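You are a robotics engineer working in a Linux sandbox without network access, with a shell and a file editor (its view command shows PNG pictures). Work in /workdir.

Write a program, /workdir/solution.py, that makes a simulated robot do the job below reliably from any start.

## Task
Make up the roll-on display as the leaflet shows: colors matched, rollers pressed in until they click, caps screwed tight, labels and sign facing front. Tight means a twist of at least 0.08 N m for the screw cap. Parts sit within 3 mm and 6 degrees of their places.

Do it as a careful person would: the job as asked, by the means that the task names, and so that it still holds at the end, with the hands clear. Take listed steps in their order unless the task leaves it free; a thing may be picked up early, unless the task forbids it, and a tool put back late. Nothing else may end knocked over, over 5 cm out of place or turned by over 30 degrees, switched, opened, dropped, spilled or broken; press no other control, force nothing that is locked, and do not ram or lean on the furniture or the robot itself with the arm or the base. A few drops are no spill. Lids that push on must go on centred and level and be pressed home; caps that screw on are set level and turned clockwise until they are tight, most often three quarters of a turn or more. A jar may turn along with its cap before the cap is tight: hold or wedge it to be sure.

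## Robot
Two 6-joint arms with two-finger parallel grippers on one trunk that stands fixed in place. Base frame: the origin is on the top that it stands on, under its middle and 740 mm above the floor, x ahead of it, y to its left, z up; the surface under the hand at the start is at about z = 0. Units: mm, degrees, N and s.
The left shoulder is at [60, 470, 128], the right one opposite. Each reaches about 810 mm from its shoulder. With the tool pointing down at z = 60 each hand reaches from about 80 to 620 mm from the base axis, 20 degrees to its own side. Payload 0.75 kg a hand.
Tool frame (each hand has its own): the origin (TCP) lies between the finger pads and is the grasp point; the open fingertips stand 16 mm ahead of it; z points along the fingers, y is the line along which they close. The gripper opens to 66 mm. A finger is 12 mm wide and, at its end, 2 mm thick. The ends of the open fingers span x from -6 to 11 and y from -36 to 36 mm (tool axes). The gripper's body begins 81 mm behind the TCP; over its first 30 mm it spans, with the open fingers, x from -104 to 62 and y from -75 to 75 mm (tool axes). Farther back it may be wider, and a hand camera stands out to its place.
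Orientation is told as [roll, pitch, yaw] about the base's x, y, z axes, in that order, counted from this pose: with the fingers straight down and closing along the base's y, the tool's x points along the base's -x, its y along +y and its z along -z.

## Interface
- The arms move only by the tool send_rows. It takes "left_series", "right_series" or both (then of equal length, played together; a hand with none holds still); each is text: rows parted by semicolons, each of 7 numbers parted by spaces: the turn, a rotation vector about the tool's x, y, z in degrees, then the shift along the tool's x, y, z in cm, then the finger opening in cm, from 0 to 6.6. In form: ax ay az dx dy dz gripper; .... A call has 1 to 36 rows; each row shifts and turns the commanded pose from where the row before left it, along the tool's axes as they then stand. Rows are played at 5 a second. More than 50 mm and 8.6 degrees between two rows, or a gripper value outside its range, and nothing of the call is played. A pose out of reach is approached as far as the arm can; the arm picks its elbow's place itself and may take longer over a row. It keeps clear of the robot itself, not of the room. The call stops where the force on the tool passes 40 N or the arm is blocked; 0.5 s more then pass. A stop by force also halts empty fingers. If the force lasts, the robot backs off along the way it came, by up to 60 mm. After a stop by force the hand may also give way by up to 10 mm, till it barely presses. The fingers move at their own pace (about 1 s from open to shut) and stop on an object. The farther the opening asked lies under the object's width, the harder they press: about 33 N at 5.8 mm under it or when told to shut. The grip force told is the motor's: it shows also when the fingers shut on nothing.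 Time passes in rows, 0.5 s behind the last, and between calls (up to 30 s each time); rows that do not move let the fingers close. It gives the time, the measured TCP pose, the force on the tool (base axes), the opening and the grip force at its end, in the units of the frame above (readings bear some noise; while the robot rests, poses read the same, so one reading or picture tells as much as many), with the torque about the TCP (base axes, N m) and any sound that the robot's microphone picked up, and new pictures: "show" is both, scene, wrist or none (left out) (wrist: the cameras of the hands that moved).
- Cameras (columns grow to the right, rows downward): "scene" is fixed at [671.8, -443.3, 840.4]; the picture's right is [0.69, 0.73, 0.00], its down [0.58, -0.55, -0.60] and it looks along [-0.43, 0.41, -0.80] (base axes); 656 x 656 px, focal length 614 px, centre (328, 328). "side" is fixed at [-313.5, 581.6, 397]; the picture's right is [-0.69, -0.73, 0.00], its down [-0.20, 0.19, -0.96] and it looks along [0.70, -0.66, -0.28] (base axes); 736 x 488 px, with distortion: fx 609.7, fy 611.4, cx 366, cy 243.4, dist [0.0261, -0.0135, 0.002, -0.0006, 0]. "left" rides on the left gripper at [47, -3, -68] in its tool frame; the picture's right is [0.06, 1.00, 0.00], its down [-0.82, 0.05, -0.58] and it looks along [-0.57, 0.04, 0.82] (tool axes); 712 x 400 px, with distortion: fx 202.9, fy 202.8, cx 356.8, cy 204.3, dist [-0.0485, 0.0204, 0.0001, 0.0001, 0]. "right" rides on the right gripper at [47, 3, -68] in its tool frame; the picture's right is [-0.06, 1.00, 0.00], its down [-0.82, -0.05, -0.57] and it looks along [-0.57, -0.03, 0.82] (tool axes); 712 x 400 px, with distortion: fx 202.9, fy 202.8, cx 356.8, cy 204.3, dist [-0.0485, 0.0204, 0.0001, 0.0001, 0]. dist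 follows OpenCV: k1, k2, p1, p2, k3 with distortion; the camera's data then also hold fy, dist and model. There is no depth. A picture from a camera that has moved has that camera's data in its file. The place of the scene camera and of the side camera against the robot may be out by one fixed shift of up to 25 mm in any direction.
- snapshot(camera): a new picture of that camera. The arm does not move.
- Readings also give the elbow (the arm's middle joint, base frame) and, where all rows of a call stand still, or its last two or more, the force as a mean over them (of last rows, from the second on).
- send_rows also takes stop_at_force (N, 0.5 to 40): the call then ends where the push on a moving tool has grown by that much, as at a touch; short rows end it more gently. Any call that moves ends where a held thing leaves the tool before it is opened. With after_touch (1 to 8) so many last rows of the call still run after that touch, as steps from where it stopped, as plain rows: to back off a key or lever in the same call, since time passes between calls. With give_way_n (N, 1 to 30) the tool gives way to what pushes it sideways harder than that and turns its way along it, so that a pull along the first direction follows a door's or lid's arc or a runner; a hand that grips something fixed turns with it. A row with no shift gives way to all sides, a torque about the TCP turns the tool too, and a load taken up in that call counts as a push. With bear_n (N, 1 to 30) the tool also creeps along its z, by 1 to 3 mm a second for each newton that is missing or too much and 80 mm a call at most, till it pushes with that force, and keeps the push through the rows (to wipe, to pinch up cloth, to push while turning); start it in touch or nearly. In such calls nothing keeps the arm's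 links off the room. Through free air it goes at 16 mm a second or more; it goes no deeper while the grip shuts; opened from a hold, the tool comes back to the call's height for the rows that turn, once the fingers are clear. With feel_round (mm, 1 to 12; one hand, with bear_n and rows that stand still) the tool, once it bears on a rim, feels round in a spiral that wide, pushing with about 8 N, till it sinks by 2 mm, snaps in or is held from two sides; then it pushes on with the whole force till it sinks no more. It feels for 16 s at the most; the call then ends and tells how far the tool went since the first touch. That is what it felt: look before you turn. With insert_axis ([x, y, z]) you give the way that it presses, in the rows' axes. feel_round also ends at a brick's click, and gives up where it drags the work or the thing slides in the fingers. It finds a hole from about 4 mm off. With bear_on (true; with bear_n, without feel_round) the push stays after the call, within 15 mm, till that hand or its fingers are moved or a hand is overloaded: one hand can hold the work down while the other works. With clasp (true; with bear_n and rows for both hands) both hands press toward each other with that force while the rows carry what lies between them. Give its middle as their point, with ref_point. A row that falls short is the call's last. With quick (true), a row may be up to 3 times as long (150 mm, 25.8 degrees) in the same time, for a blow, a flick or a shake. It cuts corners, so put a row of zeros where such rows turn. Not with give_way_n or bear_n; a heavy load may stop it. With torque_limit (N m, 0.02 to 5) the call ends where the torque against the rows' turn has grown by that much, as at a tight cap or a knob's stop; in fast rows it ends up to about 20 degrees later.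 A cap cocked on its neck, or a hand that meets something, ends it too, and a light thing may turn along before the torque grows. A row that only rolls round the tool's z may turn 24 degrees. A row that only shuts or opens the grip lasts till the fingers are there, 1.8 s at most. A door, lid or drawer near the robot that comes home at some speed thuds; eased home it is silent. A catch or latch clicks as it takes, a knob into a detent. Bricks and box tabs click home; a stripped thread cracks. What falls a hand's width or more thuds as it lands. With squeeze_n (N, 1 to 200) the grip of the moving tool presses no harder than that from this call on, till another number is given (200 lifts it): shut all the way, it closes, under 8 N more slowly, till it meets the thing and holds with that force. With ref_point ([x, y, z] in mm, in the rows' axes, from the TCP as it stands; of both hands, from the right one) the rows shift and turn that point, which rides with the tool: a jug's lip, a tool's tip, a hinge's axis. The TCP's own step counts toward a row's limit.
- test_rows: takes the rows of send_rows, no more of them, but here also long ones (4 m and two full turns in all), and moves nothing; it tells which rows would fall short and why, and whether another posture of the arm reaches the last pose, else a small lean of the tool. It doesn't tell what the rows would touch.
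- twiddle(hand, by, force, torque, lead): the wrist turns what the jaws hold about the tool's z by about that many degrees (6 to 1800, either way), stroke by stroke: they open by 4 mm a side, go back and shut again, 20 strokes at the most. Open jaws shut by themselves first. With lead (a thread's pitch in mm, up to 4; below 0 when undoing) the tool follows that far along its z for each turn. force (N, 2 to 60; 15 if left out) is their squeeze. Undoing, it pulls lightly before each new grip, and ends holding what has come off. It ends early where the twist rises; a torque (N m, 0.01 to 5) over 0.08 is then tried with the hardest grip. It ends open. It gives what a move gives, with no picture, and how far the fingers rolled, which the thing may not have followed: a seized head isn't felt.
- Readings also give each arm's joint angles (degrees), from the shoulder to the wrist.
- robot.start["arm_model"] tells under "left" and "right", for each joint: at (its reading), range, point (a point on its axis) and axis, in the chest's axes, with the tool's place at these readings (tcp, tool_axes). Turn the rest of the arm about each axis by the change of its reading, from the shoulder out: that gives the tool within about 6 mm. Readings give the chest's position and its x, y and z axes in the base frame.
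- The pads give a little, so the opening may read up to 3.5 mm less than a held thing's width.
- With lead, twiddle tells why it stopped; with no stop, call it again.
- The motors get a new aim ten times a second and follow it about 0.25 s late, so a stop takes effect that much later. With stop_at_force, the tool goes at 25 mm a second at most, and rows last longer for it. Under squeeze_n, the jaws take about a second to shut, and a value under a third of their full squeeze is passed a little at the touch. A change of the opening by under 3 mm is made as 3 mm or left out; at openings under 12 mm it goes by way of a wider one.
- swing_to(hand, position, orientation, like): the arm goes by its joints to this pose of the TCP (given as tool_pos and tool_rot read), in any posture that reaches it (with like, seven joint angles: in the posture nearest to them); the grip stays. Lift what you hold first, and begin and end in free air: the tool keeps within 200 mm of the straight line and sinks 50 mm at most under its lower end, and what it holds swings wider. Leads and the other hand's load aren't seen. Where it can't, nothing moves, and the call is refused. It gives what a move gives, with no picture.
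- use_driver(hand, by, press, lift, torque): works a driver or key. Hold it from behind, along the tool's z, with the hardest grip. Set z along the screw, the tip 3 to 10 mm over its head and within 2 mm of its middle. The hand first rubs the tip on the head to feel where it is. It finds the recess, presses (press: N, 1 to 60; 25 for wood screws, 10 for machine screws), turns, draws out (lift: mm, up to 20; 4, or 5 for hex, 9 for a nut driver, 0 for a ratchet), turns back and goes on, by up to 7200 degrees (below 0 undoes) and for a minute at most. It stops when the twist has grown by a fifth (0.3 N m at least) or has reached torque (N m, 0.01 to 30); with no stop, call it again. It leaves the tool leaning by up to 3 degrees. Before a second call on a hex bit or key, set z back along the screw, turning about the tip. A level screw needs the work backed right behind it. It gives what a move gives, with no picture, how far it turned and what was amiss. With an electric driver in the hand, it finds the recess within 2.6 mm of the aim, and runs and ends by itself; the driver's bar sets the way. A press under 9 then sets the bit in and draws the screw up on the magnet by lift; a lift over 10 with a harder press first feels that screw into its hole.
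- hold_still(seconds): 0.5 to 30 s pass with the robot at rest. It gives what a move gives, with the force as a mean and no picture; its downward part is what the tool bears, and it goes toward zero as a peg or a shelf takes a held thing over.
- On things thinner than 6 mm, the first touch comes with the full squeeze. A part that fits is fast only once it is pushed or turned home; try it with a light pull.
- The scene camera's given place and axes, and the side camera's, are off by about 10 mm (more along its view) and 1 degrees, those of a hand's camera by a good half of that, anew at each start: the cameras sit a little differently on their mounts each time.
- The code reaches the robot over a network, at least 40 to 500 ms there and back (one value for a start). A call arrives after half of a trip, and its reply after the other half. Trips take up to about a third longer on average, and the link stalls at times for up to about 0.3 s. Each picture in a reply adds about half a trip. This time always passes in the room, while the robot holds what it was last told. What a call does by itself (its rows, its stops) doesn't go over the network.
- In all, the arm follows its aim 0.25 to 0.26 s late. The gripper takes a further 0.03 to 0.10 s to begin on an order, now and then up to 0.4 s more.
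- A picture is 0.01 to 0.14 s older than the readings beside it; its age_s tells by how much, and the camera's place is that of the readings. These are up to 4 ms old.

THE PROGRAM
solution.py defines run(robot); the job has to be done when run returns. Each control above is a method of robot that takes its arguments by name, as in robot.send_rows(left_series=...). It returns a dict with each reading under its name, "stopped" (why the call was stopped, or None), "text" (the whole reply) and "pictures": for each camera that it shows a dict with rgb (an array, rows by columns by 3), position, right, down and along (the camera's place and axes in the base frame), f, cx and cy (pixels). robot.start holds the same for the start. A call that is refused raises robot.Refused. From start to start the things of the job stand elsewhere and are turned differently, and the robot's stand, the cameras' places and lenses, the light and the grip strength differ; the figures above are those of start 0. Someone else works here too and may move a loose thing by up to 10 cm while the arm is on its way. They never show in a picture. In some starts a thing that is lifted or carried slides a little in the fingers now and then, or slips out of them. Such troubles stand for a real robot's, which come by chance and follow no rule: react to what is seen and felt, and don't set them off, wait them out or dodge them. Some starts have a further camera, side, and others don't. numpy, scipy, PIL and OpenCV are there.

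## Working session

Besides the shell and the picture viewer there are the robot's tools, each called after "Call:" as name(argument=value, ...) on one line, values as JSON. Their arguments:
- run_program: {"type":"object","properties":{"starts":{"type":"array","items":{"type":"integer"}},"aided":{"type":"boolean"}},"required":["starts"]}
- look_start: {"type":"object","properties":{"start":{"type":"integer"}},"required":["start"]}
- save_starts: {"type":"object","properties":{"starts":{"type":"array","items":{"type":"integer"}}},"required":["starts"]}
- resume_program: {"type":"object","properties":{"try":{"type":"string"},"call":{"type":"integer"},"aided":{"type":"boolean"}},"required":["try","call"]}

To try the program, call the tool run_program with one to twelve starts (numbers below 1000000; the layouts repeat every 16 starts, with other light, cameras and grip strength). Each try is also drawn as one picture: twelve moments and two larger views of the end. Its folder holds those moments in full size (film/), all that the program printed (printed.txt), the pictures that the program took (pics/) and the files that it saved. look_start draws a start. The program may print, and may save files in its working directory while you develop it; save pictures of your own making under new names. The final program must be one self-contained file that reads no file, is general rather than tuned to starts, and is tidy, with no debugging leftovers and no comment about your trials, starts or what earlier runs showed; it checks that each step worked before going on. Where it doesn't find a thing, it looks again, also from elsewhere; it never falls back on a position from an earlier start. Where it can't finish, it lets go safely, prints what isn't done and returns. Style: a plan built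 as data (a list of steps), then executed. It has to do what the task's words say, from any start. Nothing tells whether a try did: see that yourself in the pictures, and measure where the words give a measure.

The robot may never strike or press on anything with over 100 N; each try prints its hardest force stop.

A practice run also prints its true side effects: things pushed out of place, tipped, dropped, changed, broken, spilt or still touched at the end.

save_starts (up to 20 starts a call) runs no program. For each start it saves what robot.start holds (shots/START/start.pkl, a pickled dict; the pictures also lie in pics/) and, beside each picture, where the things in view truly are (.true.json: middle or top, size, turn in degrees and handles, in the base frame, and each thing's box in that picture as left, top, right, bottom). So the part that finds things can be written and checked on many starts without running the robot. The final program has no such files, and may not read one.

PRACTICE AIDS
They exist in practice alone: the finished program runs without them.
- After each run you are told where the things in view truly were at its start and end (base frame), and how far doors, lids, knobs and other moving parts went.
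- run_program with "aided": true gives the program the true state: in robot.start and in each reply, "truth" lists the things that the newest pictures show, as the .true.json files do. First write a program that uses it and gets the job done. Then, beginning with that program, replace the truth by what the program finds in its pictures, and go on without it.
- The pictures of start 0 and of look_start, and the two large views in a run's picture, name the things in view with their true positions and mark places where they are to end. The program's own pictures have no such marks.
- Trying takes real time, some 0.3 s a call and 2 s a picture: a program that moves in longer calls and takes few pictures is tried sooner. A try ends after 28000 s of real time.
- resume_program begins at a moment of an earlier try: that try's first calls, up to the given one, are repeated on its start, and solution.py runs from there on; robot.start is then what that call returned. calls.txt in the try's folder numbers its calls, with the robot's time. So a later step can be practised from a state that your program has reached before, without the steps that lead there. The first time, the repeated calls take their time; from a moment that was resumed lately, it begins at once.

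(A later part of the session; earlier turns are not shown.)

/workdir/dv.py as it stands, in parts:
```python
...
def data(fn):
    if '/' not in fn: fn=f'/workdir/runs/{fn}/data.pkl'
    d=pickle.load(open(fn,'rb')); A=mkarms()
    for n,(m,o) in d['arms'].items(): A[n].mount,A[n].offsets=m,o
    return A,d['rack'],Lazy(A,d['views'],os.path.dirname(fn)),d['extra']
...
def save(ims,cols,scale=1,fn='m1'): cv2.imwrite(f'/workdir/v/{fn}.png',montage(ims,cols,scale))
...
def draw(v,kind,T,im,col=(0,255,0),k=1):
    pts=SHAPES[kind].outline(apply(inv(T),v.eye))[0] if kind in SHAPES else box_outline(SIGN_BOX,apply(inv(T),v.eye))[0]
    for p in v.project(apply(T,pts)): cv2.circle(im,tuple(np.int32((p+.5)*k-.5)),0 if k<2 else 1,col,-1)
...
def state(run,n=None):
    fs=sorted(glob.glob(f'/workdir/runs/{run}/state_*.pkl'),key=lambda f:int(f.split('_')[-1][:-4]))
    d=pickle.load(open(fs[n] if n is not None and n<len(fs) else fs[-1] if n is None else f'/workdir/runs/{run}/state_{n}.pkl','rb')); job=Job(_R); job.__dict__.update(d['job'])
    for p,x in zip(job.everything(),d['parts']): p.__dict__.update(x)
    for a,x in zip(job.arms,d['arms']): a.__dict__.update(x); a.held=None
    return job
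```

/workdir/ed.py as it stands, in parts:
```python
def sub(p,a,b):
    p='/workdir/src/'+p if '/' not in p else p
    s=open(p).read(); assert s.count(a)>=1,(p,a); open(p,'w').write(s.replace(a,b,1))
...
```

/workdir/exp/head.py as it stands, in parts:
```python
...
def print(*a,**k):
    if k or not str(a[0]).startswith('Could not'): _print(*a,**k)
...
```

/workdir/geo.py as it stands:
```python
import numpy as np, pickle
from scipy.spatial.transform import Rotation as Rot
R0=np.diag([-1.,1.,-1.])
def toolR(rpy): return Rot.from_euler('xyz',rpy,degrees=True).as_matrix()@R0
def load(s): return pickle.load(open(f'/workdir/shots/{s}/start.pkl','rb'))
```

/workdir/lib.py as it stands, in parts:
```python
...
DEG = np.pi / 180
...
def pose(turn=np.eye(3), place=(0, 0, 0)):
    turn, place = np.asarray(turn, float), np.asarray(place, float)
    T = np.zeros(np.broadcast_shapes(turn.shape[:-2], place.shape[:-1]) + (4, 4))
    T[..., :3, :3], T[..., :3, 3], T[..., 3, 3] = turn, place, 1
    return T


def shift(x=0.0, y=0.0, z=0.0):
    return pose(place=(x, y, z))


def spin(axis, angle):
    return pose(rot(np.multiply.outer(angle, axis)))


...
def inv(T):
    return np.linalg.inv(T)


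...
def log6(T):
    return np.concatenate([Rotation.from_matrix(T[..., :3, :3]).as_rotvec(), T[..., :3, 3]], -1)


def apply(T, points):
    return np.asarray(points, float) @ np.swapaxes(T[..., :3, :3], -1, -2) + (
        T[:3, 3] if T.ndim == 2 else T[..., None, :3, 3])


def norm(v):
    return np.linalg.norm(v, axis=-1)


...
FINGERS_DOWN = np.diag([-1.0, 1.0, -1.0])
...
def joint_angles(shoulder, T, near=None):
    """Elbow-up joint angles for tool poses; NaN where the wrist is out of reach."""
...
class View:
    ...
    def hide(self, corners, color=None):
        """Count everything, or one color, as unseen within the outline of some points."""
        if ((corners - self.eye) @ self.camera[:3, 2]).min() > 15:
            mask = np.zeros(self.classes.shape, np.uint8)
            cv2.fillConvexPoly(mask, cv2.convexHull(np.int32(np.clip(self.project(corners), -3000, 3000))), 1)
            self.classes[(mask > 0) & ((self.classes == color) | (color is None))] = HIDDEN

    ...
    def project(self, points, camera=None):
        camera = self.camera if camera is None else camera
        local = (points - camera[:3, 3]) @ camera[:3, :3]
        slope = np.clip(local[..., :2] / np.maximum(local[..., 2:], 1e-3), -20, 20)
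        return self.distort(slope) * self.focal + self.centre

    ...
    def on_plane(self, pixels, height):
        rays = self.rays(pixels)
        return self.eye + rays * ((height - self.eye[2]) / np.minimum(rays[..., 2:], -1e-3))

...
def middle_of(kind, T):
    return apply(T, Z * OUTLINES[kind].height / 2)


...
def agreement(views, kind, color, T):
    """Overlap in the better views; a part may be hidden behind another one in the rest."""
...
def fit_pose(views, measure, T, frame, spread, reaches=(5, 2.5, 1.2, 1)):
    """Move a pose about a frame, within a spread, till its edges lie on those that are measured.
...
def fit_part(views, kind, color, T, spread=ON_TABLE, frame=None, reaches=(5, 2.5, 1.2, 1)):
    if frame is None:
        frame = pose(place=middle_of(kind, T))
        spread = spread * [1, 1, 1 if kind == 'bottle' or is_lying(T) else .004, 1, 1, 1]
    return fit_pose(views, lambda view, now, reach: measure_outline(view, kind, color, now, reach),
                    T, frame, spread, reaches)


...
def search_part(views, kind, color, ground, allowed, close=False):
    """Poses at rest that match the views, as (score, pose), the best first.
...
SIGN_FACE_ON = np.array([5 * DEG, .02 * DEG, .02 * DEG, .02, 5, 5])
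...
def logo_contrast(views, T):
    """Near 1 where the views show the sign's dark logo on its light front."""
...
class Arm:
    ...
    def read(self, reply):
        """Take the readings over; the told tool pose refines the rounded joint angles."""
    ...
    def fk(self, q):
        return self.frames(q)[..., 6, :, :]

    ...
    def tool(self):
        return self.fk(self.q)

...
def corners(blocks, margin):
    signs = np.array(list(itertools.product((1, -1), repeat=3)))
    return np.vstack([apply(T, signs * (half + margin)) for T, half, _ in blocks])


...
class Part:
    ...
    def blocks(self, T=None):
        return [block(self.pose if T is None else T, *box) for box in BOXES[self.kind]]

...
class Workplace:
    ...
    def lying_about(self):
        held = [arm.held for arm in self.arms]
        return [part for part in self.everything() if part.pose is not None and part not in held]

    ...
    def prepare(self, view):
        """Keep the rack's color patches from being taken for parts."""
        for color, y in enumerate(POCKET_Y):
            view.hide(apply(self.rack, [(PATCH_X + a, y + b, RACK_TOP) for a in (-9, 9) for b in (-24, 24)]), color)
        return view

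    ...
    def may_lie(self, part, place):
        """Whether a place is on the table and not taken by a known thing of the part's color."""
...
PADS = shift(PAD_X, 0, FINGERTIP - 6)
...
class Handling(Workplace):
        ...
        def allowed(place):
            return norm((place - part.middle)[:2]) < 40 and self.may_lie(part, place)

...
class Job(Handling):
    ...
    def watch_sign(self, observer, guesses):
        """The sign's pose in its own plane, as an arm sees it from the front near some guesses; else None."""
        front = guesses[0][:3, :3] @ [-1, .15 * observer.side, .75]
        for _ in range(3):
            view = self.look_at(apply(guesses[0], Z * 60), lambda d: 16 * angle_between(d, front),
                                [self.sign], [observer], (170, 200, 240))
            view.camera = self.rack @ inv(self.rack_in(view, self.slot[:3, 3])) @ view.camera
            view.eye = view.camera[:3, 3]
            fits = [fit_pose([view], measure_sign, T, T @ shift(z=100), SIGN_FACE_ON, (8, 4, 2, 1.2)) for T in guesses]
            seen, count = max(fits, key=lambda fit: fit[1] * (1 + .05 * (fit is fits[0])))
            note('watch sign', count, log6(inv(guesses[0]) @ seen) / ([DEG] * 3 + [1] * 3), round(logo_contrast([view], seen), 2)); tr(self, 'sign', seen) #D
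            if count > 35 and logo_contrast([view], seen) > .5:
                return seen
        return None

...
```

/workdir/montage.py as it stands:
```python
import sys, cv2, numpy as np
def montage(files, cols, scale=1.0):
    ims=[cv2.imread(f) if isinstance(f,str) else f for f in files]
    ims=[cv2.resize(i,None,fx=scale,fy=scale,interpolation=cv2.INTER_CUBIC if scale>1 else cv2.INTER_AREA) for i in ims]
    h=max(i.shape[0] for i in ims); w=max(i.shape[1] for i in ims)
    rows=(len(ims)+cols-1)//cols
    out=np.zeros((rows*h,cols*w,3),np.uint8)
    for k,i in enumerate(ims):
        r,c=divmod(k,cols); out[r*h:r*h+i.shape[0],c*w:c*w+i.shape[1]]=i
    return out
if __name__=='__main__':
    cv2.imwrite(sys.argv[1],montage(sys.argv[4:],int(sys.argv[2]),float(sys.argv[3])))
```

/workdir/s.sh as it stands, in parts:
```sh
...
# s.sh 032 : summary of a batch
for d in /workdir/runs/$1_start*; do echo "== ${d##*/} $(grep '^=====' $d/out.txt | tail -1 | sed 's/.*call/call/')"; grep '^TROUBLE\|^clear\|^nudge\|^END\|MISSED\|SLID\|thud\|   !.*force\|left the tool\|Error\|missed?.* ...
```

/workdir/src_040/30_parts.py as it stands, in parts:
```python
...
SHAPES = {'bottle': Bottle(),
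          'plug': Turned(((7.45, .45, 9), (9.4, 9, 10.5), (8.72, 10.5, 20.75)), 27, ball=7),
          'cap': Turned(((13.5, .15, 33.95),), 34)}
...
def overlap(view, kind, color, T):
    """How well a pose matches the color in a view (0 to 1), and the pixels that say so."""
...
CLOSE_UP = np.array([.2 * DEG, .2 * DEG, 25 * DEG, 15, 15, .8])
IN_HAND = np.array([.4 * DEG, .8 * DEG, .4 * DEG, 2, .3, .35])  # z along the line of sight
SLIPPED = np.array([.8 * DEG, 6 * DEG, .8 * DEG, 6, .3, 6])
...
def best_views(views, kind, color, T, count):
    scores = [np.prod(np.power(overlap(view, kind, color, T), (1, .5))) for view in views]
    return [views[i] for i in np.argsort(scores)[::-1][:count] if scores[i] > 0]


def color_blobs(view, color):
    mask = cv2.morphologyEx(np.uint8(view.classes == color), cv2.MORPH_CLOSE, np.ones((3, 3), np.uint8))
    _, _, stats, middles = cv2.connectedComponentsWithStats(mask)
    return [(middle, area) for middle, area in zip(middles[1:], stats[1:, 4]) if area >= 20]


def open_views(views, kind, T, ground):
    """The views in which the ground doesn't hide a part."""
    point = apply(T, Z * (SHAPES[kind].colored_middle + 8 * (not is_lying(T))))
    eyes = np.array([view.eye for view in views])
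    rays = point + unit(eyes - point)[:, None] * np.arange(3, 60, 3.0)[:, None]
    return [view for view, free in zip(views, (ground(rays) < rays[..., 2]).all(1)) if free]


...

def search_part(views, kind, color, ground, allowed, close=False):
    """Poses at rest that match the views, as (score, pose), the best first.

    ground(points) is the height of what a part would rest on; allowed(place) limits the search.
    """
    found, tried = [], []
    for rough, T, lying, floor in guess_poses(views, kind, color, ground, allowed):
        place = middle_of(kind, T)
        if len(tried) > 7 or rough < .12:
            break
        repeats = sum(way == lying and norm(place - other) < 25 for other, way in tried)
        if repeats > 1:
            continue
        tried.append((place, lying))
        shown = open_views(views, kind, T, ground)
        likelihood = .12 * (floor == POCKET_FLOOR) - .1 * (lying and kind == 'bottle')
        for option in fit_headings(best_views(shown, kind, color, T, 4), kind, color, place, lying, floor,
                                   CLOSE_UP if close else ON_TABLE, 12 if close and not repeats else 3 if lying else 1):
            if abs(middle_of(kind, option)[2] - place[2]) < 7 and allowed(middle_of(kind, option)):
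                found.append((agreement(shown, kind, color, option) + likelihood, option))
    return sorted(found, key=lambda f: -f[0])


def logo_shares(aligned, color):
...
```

```bash
cd /workdir && cat > t16.py <<'E'
from dv import *
A,rack,V,ex=data('041_start59')
ims=[np.ascontiguousarray(V[i].rgb[...,::-1]) for i in (264,265,266,267)]
A,rack,V,ex=data('041_start56')
ims+=[np.ascontiguousarray(V[i].rgb[...,::-1]) for i in (60,61)]
save(ims,2,.9)
E
python3 t16.py; sed -n 217,238p runs/041_start56/log.txt | cut -c1-150
```

```text
217 send_rows left 393.5 rows 1 [445.7, 98.5, 60.4] [-1.0, -1.1, -58.6] F [-5.0, 3.7, -1.3] o 50.0 0.0
218 send_rows left 394.4 rows 1 [447.3, 98.4, 61.3] [-1.1, -1.4, -58.6] F [-2.3, 2.4, -0.9] o 50.0 0.0
219 send_rows left 395.8 rows 4 [446.4, 98.4, 45.5] [-1.1, -1.5, -58.6] F [0.2, 1.7, 0.4] o 50.0 0.1
220 send_rows left 396.7 rows 1 [446.4, 99.2, 45.7] [-1.0, -0.8, -58.6] F [-3.6, 4.4, -1.1] o 50.0 0.1
221 send_rows left 397.9 rows 1 [447.0, 98.2, 46.0] [-1.0, -1.1, -58.6] F [-2.9, 1.9, 0.6] o 29.2 32.9
222 send_rows left 400.3 rows 9 [446.6, 98.3, 86.7] [-0.9, -0.9, -58.8] F [-0.9, -0.8, -2.4] o 30.6 0.4
223 send_rows left 401.2 rows 1 [446.9, 98.0, 89.1] [-0.9, -1.1, -58.8] F [-0.7, 0.3, -1.9] o 19.9 32.3
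224 hold_still right 402.4 rows 1 [300.5, -452.1, 268.9] [-0.3, 0.1, 2.4] F [1.4, 0.5, -0.4] o 65.5 0.1
225 send_rows left 404.6 rows 8 [446.1, 97.7, 129.4] [-1.2, -1.1, -59.0] F [-0.2, 0.6, -3.1] o 19.9 33.2
226 send_rows left 405.5 rows 1 [446.5, 97.8, 130.7] [-1.2, -1.2, -59.0] F [-0.6, 0.2, -3.1] o 19.9 32.7
227 send_rows left 410.4 rows 1 [446.4, 99.0, 125.9] [-1.0, -1.0, -59.0] F [2.6, -4.0, 0.5] o 19.9 32.8
228 send_rows left 411.5 rows 2 [447.5, 98.3, 111.3] [-0.9, -1.3, -58.9] F [0.1, -0.4, 0.2] o 19.9 33.1
229 send_rows left 412.4 rows 1 [447.6, 98.0, 104.7] [-1.0, -1.2, -58.9] F [0.5, -1.0, 0.1] o 19.9 33.4
230 send_rows left 413.4 rows 2 [447.4, 97.9, 104.4] [-1.1, -1.2, -58.9] F [-1.2, 1.1, -0.9] o 19.9 33.1
231 send_rows left 414.2 rows 1 [447.8, 97.5, 104.3] [-1.0, -1.3, -58.9] F [2.1, -2.3, 0.3] o 19.9 33.3
232 send_rows left 415.1 rows 1 [447.5, 96.8, 104.2] [-1.1, -1.4, -58.9] F [-2.4, 2.1, -1.8] o 19.9 32.6
233 send_rows left 416.3 rows 1 [448.0, 97.1, 104.4] [-1.0, -1.4, -58.9] F [-0.9, 0.6, -1.7] o 49.9 0.0
234 send_rows left 418.1 rows 6 [446.6, 97.0, 124.2] [-1.2, -1.6, -59.0] F [-0.9, 0.9, -2.4] o 49.9 0.1
235 send_rows left 419.6 rows 4 [447.3, 96.7, 145.4] [-1.2, -1.6, -59.1] F [-3.8, 4.7, -1.8] o 49.9 0.1
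236 hold_still right 420.7 rows 1 [299.8, -452.1, 269.9] [-0.2, -0.1, 2.4] F [1.0, -0.8, -0.4] o 65.5 0.1
237 send_rows left 424.2 rows 14 [261.6, 389.4, 123.2] [-1.0, -30.6, -19.3] F [2.0, -0.2, 0.7] o 65.9 0.0
238 send_rows left 425.1 rows 1 [260.9, 389.8, 121.7] [-1.0, -30.6, -19.2] F [2.6, -1.0, 1.3] o 65.9 0.1
```

View /workdir/v/m1.png

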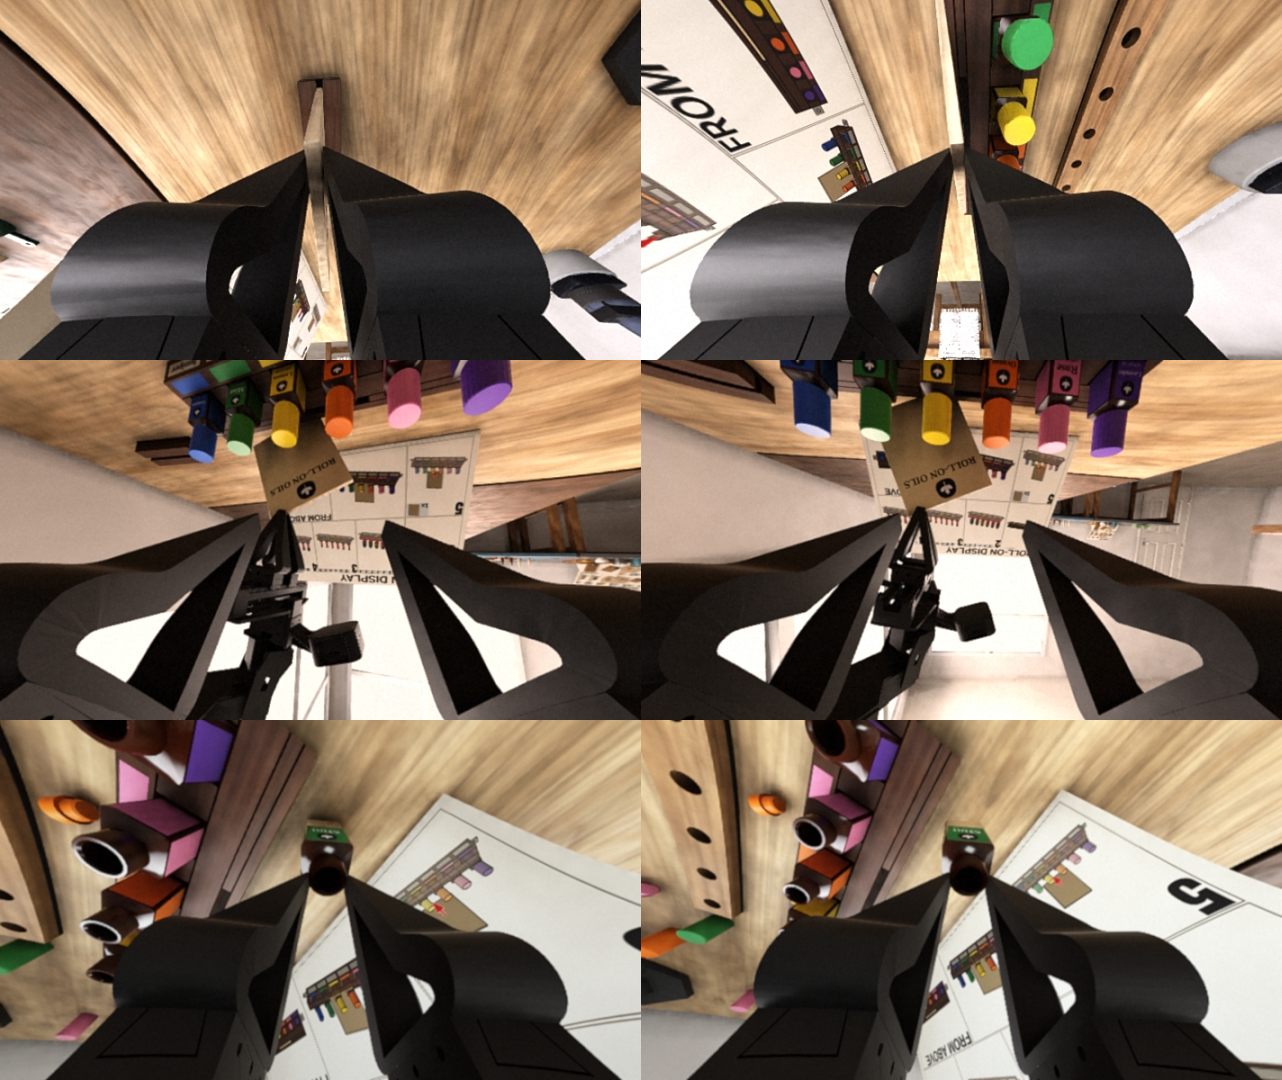

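```bash
cd /workdir && f() { sed 's/np.float64//g; s/array//g; s/np\.//g; s/  */ /g' | cut -c1-120; }; for r in runs/03[78]_* runs/04[01]_*; do echo "$(basename $r) $(grep -m1 'watch sign' $r/out.txt | f) $(grep -m1 '^plan sign' $r/out.txt | cut -d' ' -f3,8-11)"; done | awk '{print}' | sed 's/watch sign//' | awk 'NR%1==0' | awk '{printf "%s\n",$0}' | sed 's/_start/ /' | sort -k4 | cut -c1-80 | column -c 170 | head -30; cat > t16.py <<'E'
from dv import *
import time
A,rack,V,ex=data('041_start59')
job=state('041_start59',1379)
h=V[265].held; import re
L=[l for l in open('runs/041_start59/log.txt') if l.split()[0] in('1403','1404','1402')]; print(*L)
v=V[265]; T0=v.tool@h[2]; print(T0[:3,3], v.tool[:3,3])
E
python3 t16.py; sed -n 1393,1405p runs/041_start59/log.txt | cut -c1-130
```

```text
1402 send_rows right 2377.0 rows 1 [442.3, -126.3, 189.0] [2.9, -12.2, 86.6] F [2.6, -0.2, -1.8] o 5.7 28.3
 1403 send_rows right 2377.8 rows 1 [442.3, -126.3, 189.0] [2.9, -12.2, 86.6] F [2.2, 0.1, 0.0] o 5.7 27.9
 1404 send_rows left 2383.6 rows 21 [337.3, -40.9, 232.9] [3.4, -47.2, -21.2] F [-1.5, 3.9, -0.3] o 66.0 0.0

[447.53 -85.99  58.64] [ 446.62 -136.59  185.26]
1393 send_rows right 2365.4 rows 1 [471.0, -446.1, 181.9] [0.5, -4.8, 77.8] F [-0.1, 0.6, -2.7] o 5.1 27.7
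1394 send_rows right 2370.1 rows 19 [444.7, -128.6, 190.7] [2.9, -11.4, 85.5] F [1.8, -0.5, 0.0] o 5.5 28.0
1395 send_rows right 2370.9 rows 1 [444.5, -127.7, 190.7] [2.8, -11.5, 85.5] F [1.1, -0.9, 0.9] o 5.5 27.9
1396 send_rows right 2371.9 rows 1 [444.3, -126.9, 189.5] [2.7, -11.9, 86.4] F [7.0, 3.5, 0.7] o 5.5 28.2
1397 send_rows right 2372.7 rows 1 [444.0, -126.9, 189.6] [2.7, -12.0, 86.4] F [7.7, 4.9, 1.0] o 5.5 28.1
1398 send_rows right 2373.6 rows 1 [443.3, -127.0, 189.9] [2.6, -12.1, 86.4] F [8.7, 4.3, -0.5] o 5.5 28.4
1399 send_rows right 2374.4 rows 1 [442.5, -127.1, 189.5] [2.7, -12.0, 86.7] F [-1.0, -2.5, -1.1] o 5.7 28.2
1400 send_rows right 2375.3 rows 1 [442.3, -126.8, 189.6] [3.0, -12.0, 86.6] F [-0.3, -2.7, -0.4] o 5.7 28.4
1401 send_rows right 2376.1 rows 1 [442.4, -126.2, 188.9] [2.9, -12.2, 86.6] F [3.9, 0.7, -0.1] o 5.7 27.6
1402 send_rows right 2377.0 rows 1 [442.3, -126.3, 189.0] [2.9, -12.2, 86.6] F [2.6, -0.2, -1.8] o 5.7 28.3
1403 send_rows right 2377.8 rows 1 [442.3, -126.3, 189.0] [2.9, -12.2, 86.6] F [2.2, 0.1, 0.0] o 5.7 27.9
1404 send_rows left 2383.6 rows 21 [337.3, -40.9, 232.9] [3.4, -47.2, -21.2] F [-1.5, 3.9, -0.3] o 66.0 0.0
1405 send_rows left 2384.4 rows 1 [337.2, -42.2, 232.9] [3.3, -47.4, -21.2] F [-1.0, 4.4, -0.9] o 66.0 0.0bash: column: command not found
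```

```bash
cd /workdir && f() { sed 's/np.float64//g; s/array//g; s/np\.//g; s/  */ /g' | cut -c1-120; }; for r in runs/03[78]_* runs/04[01]_*; do echo -n "${r##*start}:$(grep -m1 'watch sign' $r/out.txt | f | tr -d '[]' | awk '{print $4","$8","$9}') "; done; echo; grep -h '^plan sign' runs/03[78]_*/out.txt runs/04[01]_*/out.txt | cut -d' ' -f3,6-10 | sort | uniq -c; cat > t16.py <<'E'
from dv import *
import time
A,rack,V,ex=data('041_start59')
h=V[265].held; a=A['right']
def told(p,r): return a.fk(joint_angles(a.shoulder,pose(Rotation.from_euler('xyz',r,degrees=True).as_matrix()@FINGERS_DOWN,p)))
tool=told([442.3,-126.3,189.0],[2.9,-12.2,86.6]); T=tool@h[2]; pads=pose(T[:3,:3],(tool@PADS)[:3,3]); print('pads in sign',apply(inv(T),pads[:3,3]))
ims=[]
for i in (266,267,268):
    v=V[i]; t=time.time()
    G=[(turn,dy,dz,pads@spin(X,turn*DEG)@shift(0,dy,-dz)@inv(pads)@T) for turn in range(-48,49,4) for dy in range(-20,21,4) for dz in range(0,25,4)]
    G.sort(key=lambda g:-logo_contrast([v],g[3])); print(len(G),time.time()-t)
    out=[]
    for g in G[:30]:
        S,c=fit_pose([v],measure_sign,g[3],g[3]@shift(z=100),SIGN_FACE_ON,(8,4,2,1.2)); out.append((c,logo_contrast([v],S),S,g[:3]))
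    out.sort(key=lambda o:-o[0])
    for c,l,S,g in out[:3]: print(i,c,round(l,2),g,log6(inv(T)@S)[0]/DEG,apply(inv(S),pads[:3,3]),apply(S,[[0,-55,0],[0,55,0]])[:,2])
    im=cv2.resize(np.ascontiguousarray(v.rgb[...,::-1]),None,fx=2,fy=2); draw(v,'sign',out[0][2],im,k=2); draw(v,'sign',T,im,(0,0,255),k=2); ims.append(im[0:420,480:900].copy())
save(ims,3)
E
python3 t16.py
```

```text
16:-0.3,-0.3,1.9 17:-0.5,-2.1,-1.6 18:0.4,-0.3,1.5 19:-0.7,1.6,2.2 20:-0.4,-2.,-1.8 21:-2.8,-6.8,-3.6 22:0.3,-0.8,-1.7 23:-0.9,-1.5,-1.7 24:-0.1,-2.4,0.1 29:0.1,-1.6,-0.1 30:0.2,0.3,1.9 31:-0.5,-1.9,-0.6 25:-0.2,-1.9,-1.7 26:0.5,-0.2,1.5 27:0.,-0.5,0.8 28:0.8,2.5,3.7 32:-0.1,-0.2,1.1 33:-0.1,-0.6,-0. 34:0.3,-0.3,3.2 35:-0.3,0.8,1.2 36:-0.1,-1.3,-3.2 37:0.1,-2.8,1.3 38:0.2,-1.2,-1.3 39: 40:0.2,-0.3,0.7 41:-0.6,-3.,0.4 42:0.1,-0.4,1.5 43:-0.2,-0.6,1.2 44:0.,-2.7,-2.8 45:-0.2,-2.2,1.2 46:0.1,2.,2.8 47:-0.4,-2.6,-1.6 48:0.,0.1,1.8 49:-0.5,0.7,1.2 50:1.1,-0.4,2.6 55:-0.5,-0.1,2. 51:-0.2,-1.6,-3.2 52:0.1,-2.1,-2.1 53:-0.2,-2.8,-2.1 54:1.,2.6,4.8 56:0.2,-0.9,0.2 57:-3.4,-8.4,-3.8 58:0.3,-0.6,1.7 59:17.8,35.6,16.1 60:0.5,1.4,1.8 61:0.2,-1.5,-0.5 63:-0.3,-1.1,1. 79:-0.2,-1.1,0.3 
     32 right grip 1 tilts [0, 0]
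     12 right grip 2 tilts [10, 10]
      3 right grip 3 tilts [20, 20]
pads in sign [  0.12 -37.52 121.44]
1925 0.2795994281768799
266 90 1.0 (-24, -4, 20) -28.91346780458127 [  0.12 -38.14 139.71] [47.92  8.61]
266 87 1.0 (-32, 4, 16) -29.14851190072236 [  0.12 -38.31 139.58] [48.25  8.52]
266 87 1.0 (-20, -4, 24) -28.665374425515484 [  0.12 -38.22 139.6 ] [47.72  8.85]
1925 0.27831435203552246
267 87 1.0 (-24, -4, 20) -30.68427326415663 [  0.12 -38.83 139.28] [50.14  7.67]
267 84 1.0 (-28, 0, 16) -30.9981068437588 [  0.12 -38.92 138.99] [50.75  7.73]
267 82 1.0 (-28, 0, 20) -31.0974243638141 [  0.12 -38.89 139.02] [50.86  7.67]
1925 0.27721738815307617
268 91 1.0 (-28, 0, 20) -27.981759355872963 [  0.12 -38.8  140.35] [46.04  8.41]
268 91 1.0 (-24, -4, 20) -27.921341715421406 [  0.12 -38.76 140.38] [45.96  8.44]
268 90 1.0 (-28, 4, 16) -27.950161353842073 [  0.12 -38.79 140.41] [45.95  8.38]
```

View /workdir/v/m1.png

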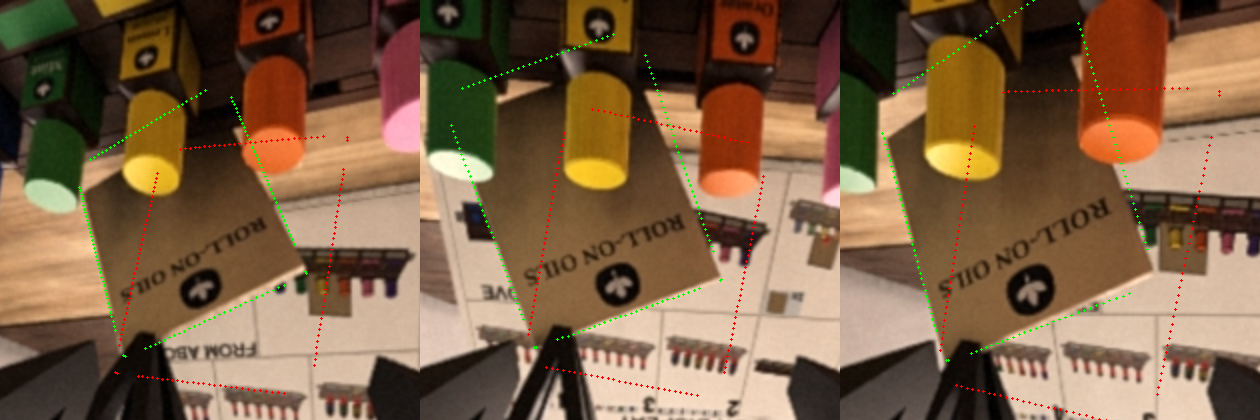

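```bash
cd /workdir && sed -n '251,268p' runs/041_start56/out.txt | grep -n 'pic\|find\|locate' | cut -c1-60 | tr '\n' ';'; grep -B3 'locate mint bottle [12]' runs/041_start56/out.txt | grep 'pic' | awk '{print $2}' | tr '\n' ' '; cat > t16.py <<'E'
from dv import *
import time,re
A,rack,V,ex=data('041_start56')
job=state('041_start56',sorted(int(f.split('_')[-1][:-4]) for f in glob.glob('runs/041_start56/state_*'))[5])
L=open('runs/041_start56/out.txt').read().splitlines()
idx=[int(L[k-1-('missed' in L[k-1])].split()[1]) for k,l in enumerate(L) if l.startswith('locate mint bottle')][1:7]
ims=[]
for i in idx:
    v=job.prepare(V[i]); part=job.parts['bottle',4]
    found=search_part([v],'bottle',4,job.ground,lambda p:norm(p[:2]-[424,87])<45,True)
    out=[]
    for s,T in found[:6]:
        S,c=fit_part([v],'bottle',4,T,np.array([12*DEG,12*DEG,25*DEG,15,15,2]),None,(8,5,2.5,1.2,1)); out.append((agreement([v],'bottle',4,S),s,c,S))
    out.sort(key=lambda o:-o[0])
    im=cv2.resize(np.ascontiguousarray(v.rgb[...,::-1]),None,fx=2,fy=2)
    if out:
        a,s,c,S=out[0]; print(i,round(found[0][0],2),'->',round(a,2),c,middle_of('bottle',S),S[:3,2]); draw(v,'bottle',S,im,(0,255,255),k=2)
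    p=v.project(np.array([[424.,87,40]]))[0].astype(int)*2
    ims.append(cv2.copyMakeBorder(im,200,200,200,200,0)[p[1]+50:p[1]+350,p[0]+30:p[0]+370].copy())
save(ims,3)
E
python3 t16.py
```

```text
1:   pic 91 call 327;2:   pic 92 call 329;3:   pic 93 call 332;4:find mint bottle 0.5 None;5:   pic 94 call 335;6:   pic 95 call 338;7:   pic 96 call 341;8:   pic 97 call 344;9:   pic 98 call 347;10:   pic 99 call 350;11:   pic 100 call 353;12:find mint bottle 0.52 (array([428.7,  72.6,  38.1]), np.F;13:   pic 101 call 355;15:locate mint bottle 1 [(np.float64(0.0), array([428.7,  72;16:   pic 102 call 357;17:locate mint bottle 2 [(np.float64(0.45), array([426.3,  8;18:   pic 103 call 359;57 101 102 180 181 271 272 273 309 310 311 354 355 356 102 0.54 -> 0.38 30 [430.13  83.7   28.9 ] [0.5  0.3  0.81]
181 0.49 -> 0.39 32 [429.76  83.61  27.94] [0.52 0.27 0.81]
272 0.3 -> 0.27 16 [428.4   87.31  15.09] [-0.93 -0.36 -0.07]
```

View /workdir/v/m1.png

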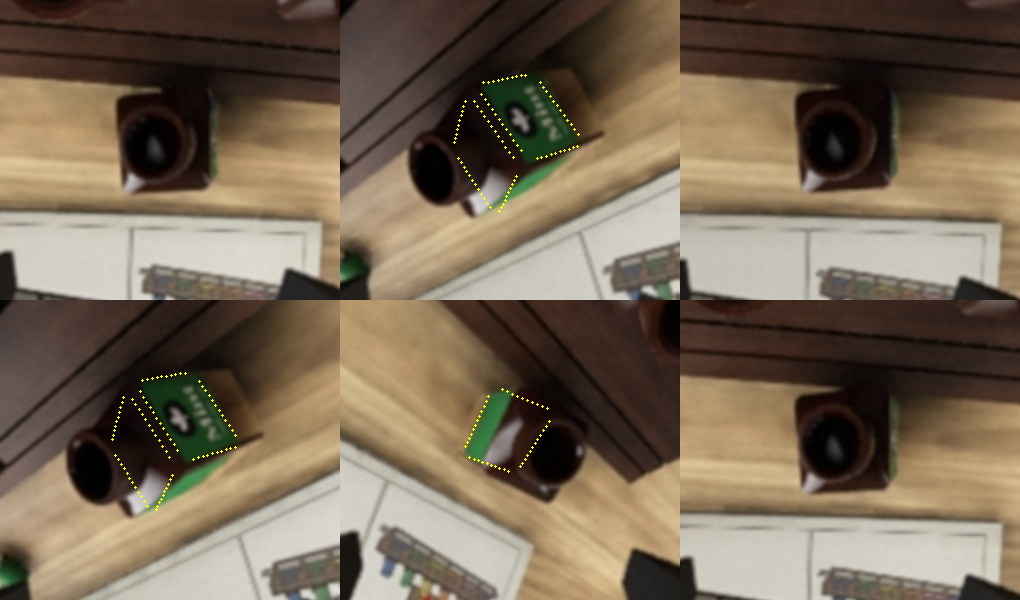

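```bash
cd /workdir && sed -n 62,88p src/30_parts.py && cat > p1.py <<'E'
from ed import *
sub('30_parts.py','''def search_part(views''','''def search_leaning(views, color, ground, allowed):
    """Scores and poses of a bottle that has tipped over an edge of its foot and leans on something."""
    shape, found = SHAPES['bottle'], []
    tilts, headings = (grid.ravel() for grid in np.meshgrid(np.arange(20, 76, 11) * DEG, np.arange(24) * 15 * DEG))
    tipped = spin(Z, headings) @ spin(Y, tilts) @ shift(x=-shape.radius)
    blobs = [(area, view, pixel, view.on_plane(pixel, shape.colored_middle))
             for view in views for pixel, area in color_blobs(view, color)]
    blobs = [blob for blob in blobs if norm(blob[3] - blob[1].eye) < 400 and allowed(blob[3])]
    for _, view, pixel, place in sorted(blobs, key=lambda blob: -blob[0])[:4]:
        options = []
        for T in tipped:
            T = pose(place=(place - middle_of('bottle', T)) * [1, 1, 0]) @ T
            faces = [apply(T, face) for face in shape.faces(apply(inv(T), view.eye))]
            if faces:
                areas = [cv2.contourArea(np.float32(view.project(face))) + .1 for face in faces]
                shown = np.average([face.mean(0) for face in faces], 0, areas)
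                options.append(pose(place=view.on_plane(pixel, shown[2]) - shown) @ T)
        options = sorted(options, key=lambda T: -overlap(view, 'bottle', color, T)[0])[:30]
        near = best_views(views, 'bottle', color, options[0], 5)
        for T in sorted(options, key=lambda T: -agreement(near, 'bottle', color, T))[:4]:
            T = fit_part(near, 'bottle', color, T, LEANING)[0]
            if allowed(middle_of('bottle', T)):
                found.append((agreement(open_views(views, 'bottle', T, ground), 'bottle', color, T) - .08, T))
    return found


def search_part(views''')
sub('30_parts.py','''option) + likelihood, option))
''','''option) + likelihood, option))
    if kind == 'bottle' and all(score < .62 for score, _ in found):
        found += search_leaning(views, color, ground, allowed)
''')
sub('30_parts.py','IN_HAND = np','''LEANING = np.array([5 * DEG, 5 * DEG, 8 * DEG, 15, 15, 1])
IN_HAND = np''')
E
python3 p1.py && python3 build.py exp/head.py && cat > t16.py <<'E'
from dv import *
import time,re
A,rack,V,ex=data('041_start56')
job=state('041_start56',sorted(int(f.split('_')[-1][:-4]) for f in glob.glob('runs/041_start56/state_*'))[4])
part=job.parts['bottle',4]; print([ (p.name,p.seated) for p in job.parts.values() if p.kind=='bottle'])
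for idx in ([69,70],[69,70,71,72],range(69,76),range(69,82),range(69,94),range(69,101),[101],[102],[101,102],[103,104],[272],[271,272],[273]):
    views=[job.prepare(V[i]) for i in idx]
    for known, view in itertools.product(job.lying_about(), views):
        if known.kind in SHAPES and not known.seated and known is not part: view.hide(corners(known.blocks()[:1], 1.5), known.color)
    t=time.time(); found=search_part(views,'bottle',4,job.ground,lambda p:job.may_lie(part,p),len(views)<3)
    print(idx,round(time.time()-t,1),[(round(float(s),2),middle_of('bottle',T).round(1).tolist(),T[:3,2].round(2).tolist()) for s,T in found[:2]])
E
timeout 550 python3 t16.py
```

```text
class Bottle:
    """A square bottle with a colored label on each side."""
    height, radius, colored_middle, logo = 76.0, 15.0, 39.0, 46.5
    sides = spin(Z, np.arange(4) * np.pi / 2)
    label = np.array([(-15.1, y, z) for y, z in ((-12.8, 22.2), (12.8, 22.2), (12.8, 55.9), (-12.8, 55.9))])
    edges = edge_points(list(zip(label, np.roll(label, -1, 0), (10, 12, 10, 12), (-Z, Y, Z, -Y))))

    def facing(self, eye, least):
        return [side for side in self.sides if unit(apply(inv(side), eye) - self.label.mean(0))[0] < -least]

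    def faces(self, eye):
        return [apply(side, self.label) for side in self.facing(eye, .1)]

    def covers(self, eye):
        return []

    def unsure(self, eye):
        """What may or may not be colored: the logo's spot, and the glass that mirrors the rack's patches."""
        spots = (Turned.ring(8)[:, [2, 0, 1]] * 7.5 + (-15.1, 0, self.logo),
                 [(-15.1, y, z) for y in (-15, 15) for z in (0, 21.5)])
        return [apply(side, spot) for side in self.facing(eye, .1) for spot in spots]

    def outline(self, eye):
        points, along, outward = self.edges
        rows = [(apply(s, points), apply(s, along), apply(s, outward)) for s in self.facing(eye, .17)]
        return [np.vstack(column) for column in zip(*rows, [np.zeros((0, 3))] * 3)]

[('lavender bottle', True), ('rose bottle', True), ('orange bottle', True), ('lemon bottle', True), ('mint bottle', False), ('juniper bottle', False)]
[69, 70] 0.3 [(0.38, [422.0, 89.7, 40.8], [-0.3, 0.17, 0.94]), (0.35, [402.6, 112.8, 34.8], [-0.45, 0.58, 0.68])]
[69, 70, 71, 72] 0.4 [(0.22, [422.0, 89.7, 40.8], [-0.3, 0.17, 0.94]), (0.2, [414.2, 92.3, 15.0], [0.71, -0.71, 0.0])]
range(69, 76) 0.8 [(0.6, [420.6, 85.9, 39.9], [-0.64, -0.21, 0.74]), (0.58, [421.2, 85.8, 39.2], [-0.65, -0.21, 0.73])]
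range(69, 82) 2.5 [(0.72, [420.7, 85.7, 40.8], [-0.63, -0.24, 0.74]), (0.72, [420.8, 86.0, 40.6], [-0.61, -0.25, 0.75])]
range(69, 94) 2.7 [(0.77, [419.8, 86.5, 40.0], [-0.6, -0.25, 0.76]), (0.76, [419.9, 86.5, 40.0], [-0.6, -0.25, 0.76])]
range(69, 101) 3.0 [(0.75, [419.8, 86.5, 39.9], [-0.6, -0.25, 0.76]), (0.75, [419.8, 86.5, 40.0], [-0.6, -0.25, 0.76])]
[101] 0.0 []
[102] 0.5 [(0.75, [419.9, 85.9, 40.3], [-0.6, -0.19, 0.77]), (0.75, [419.9, 85.9, 40.3], [-0.6, -0.19, 0.77])]
[101, 102] 0.5 [(0.75, [419.9, 85.9, 40.3], [-0.6, -0.19, 0.77]), (0.75, [419.9, 85.9, 40.3], [-0.6, -0.19, 0.77])]
[103, 104] 0.7 [(0.79, [420.4, 86.3, 39.5], [-0.63, -0.24, 0.74]), (0.78, [420.1, 86.4, 40.0], [-0.61, -0.26, 0.75])]
[272] 0.3 [(0.76, [421.0, 87.5, 38.4], [-0.62, -0.25, 0.75]), (0.74, [421.1, 87.5, 38.2], [-0.62, -0.25, 0.75])]
[271, 272] 0.7 [(0.76, [420.3, 86.6, 39.7], [-0.63, -0.24, 0.74]), (0.75, [420.4, 86.6, 39.5], [-0.63, -0.23, 0.74])]
[273] 0.0 []
```

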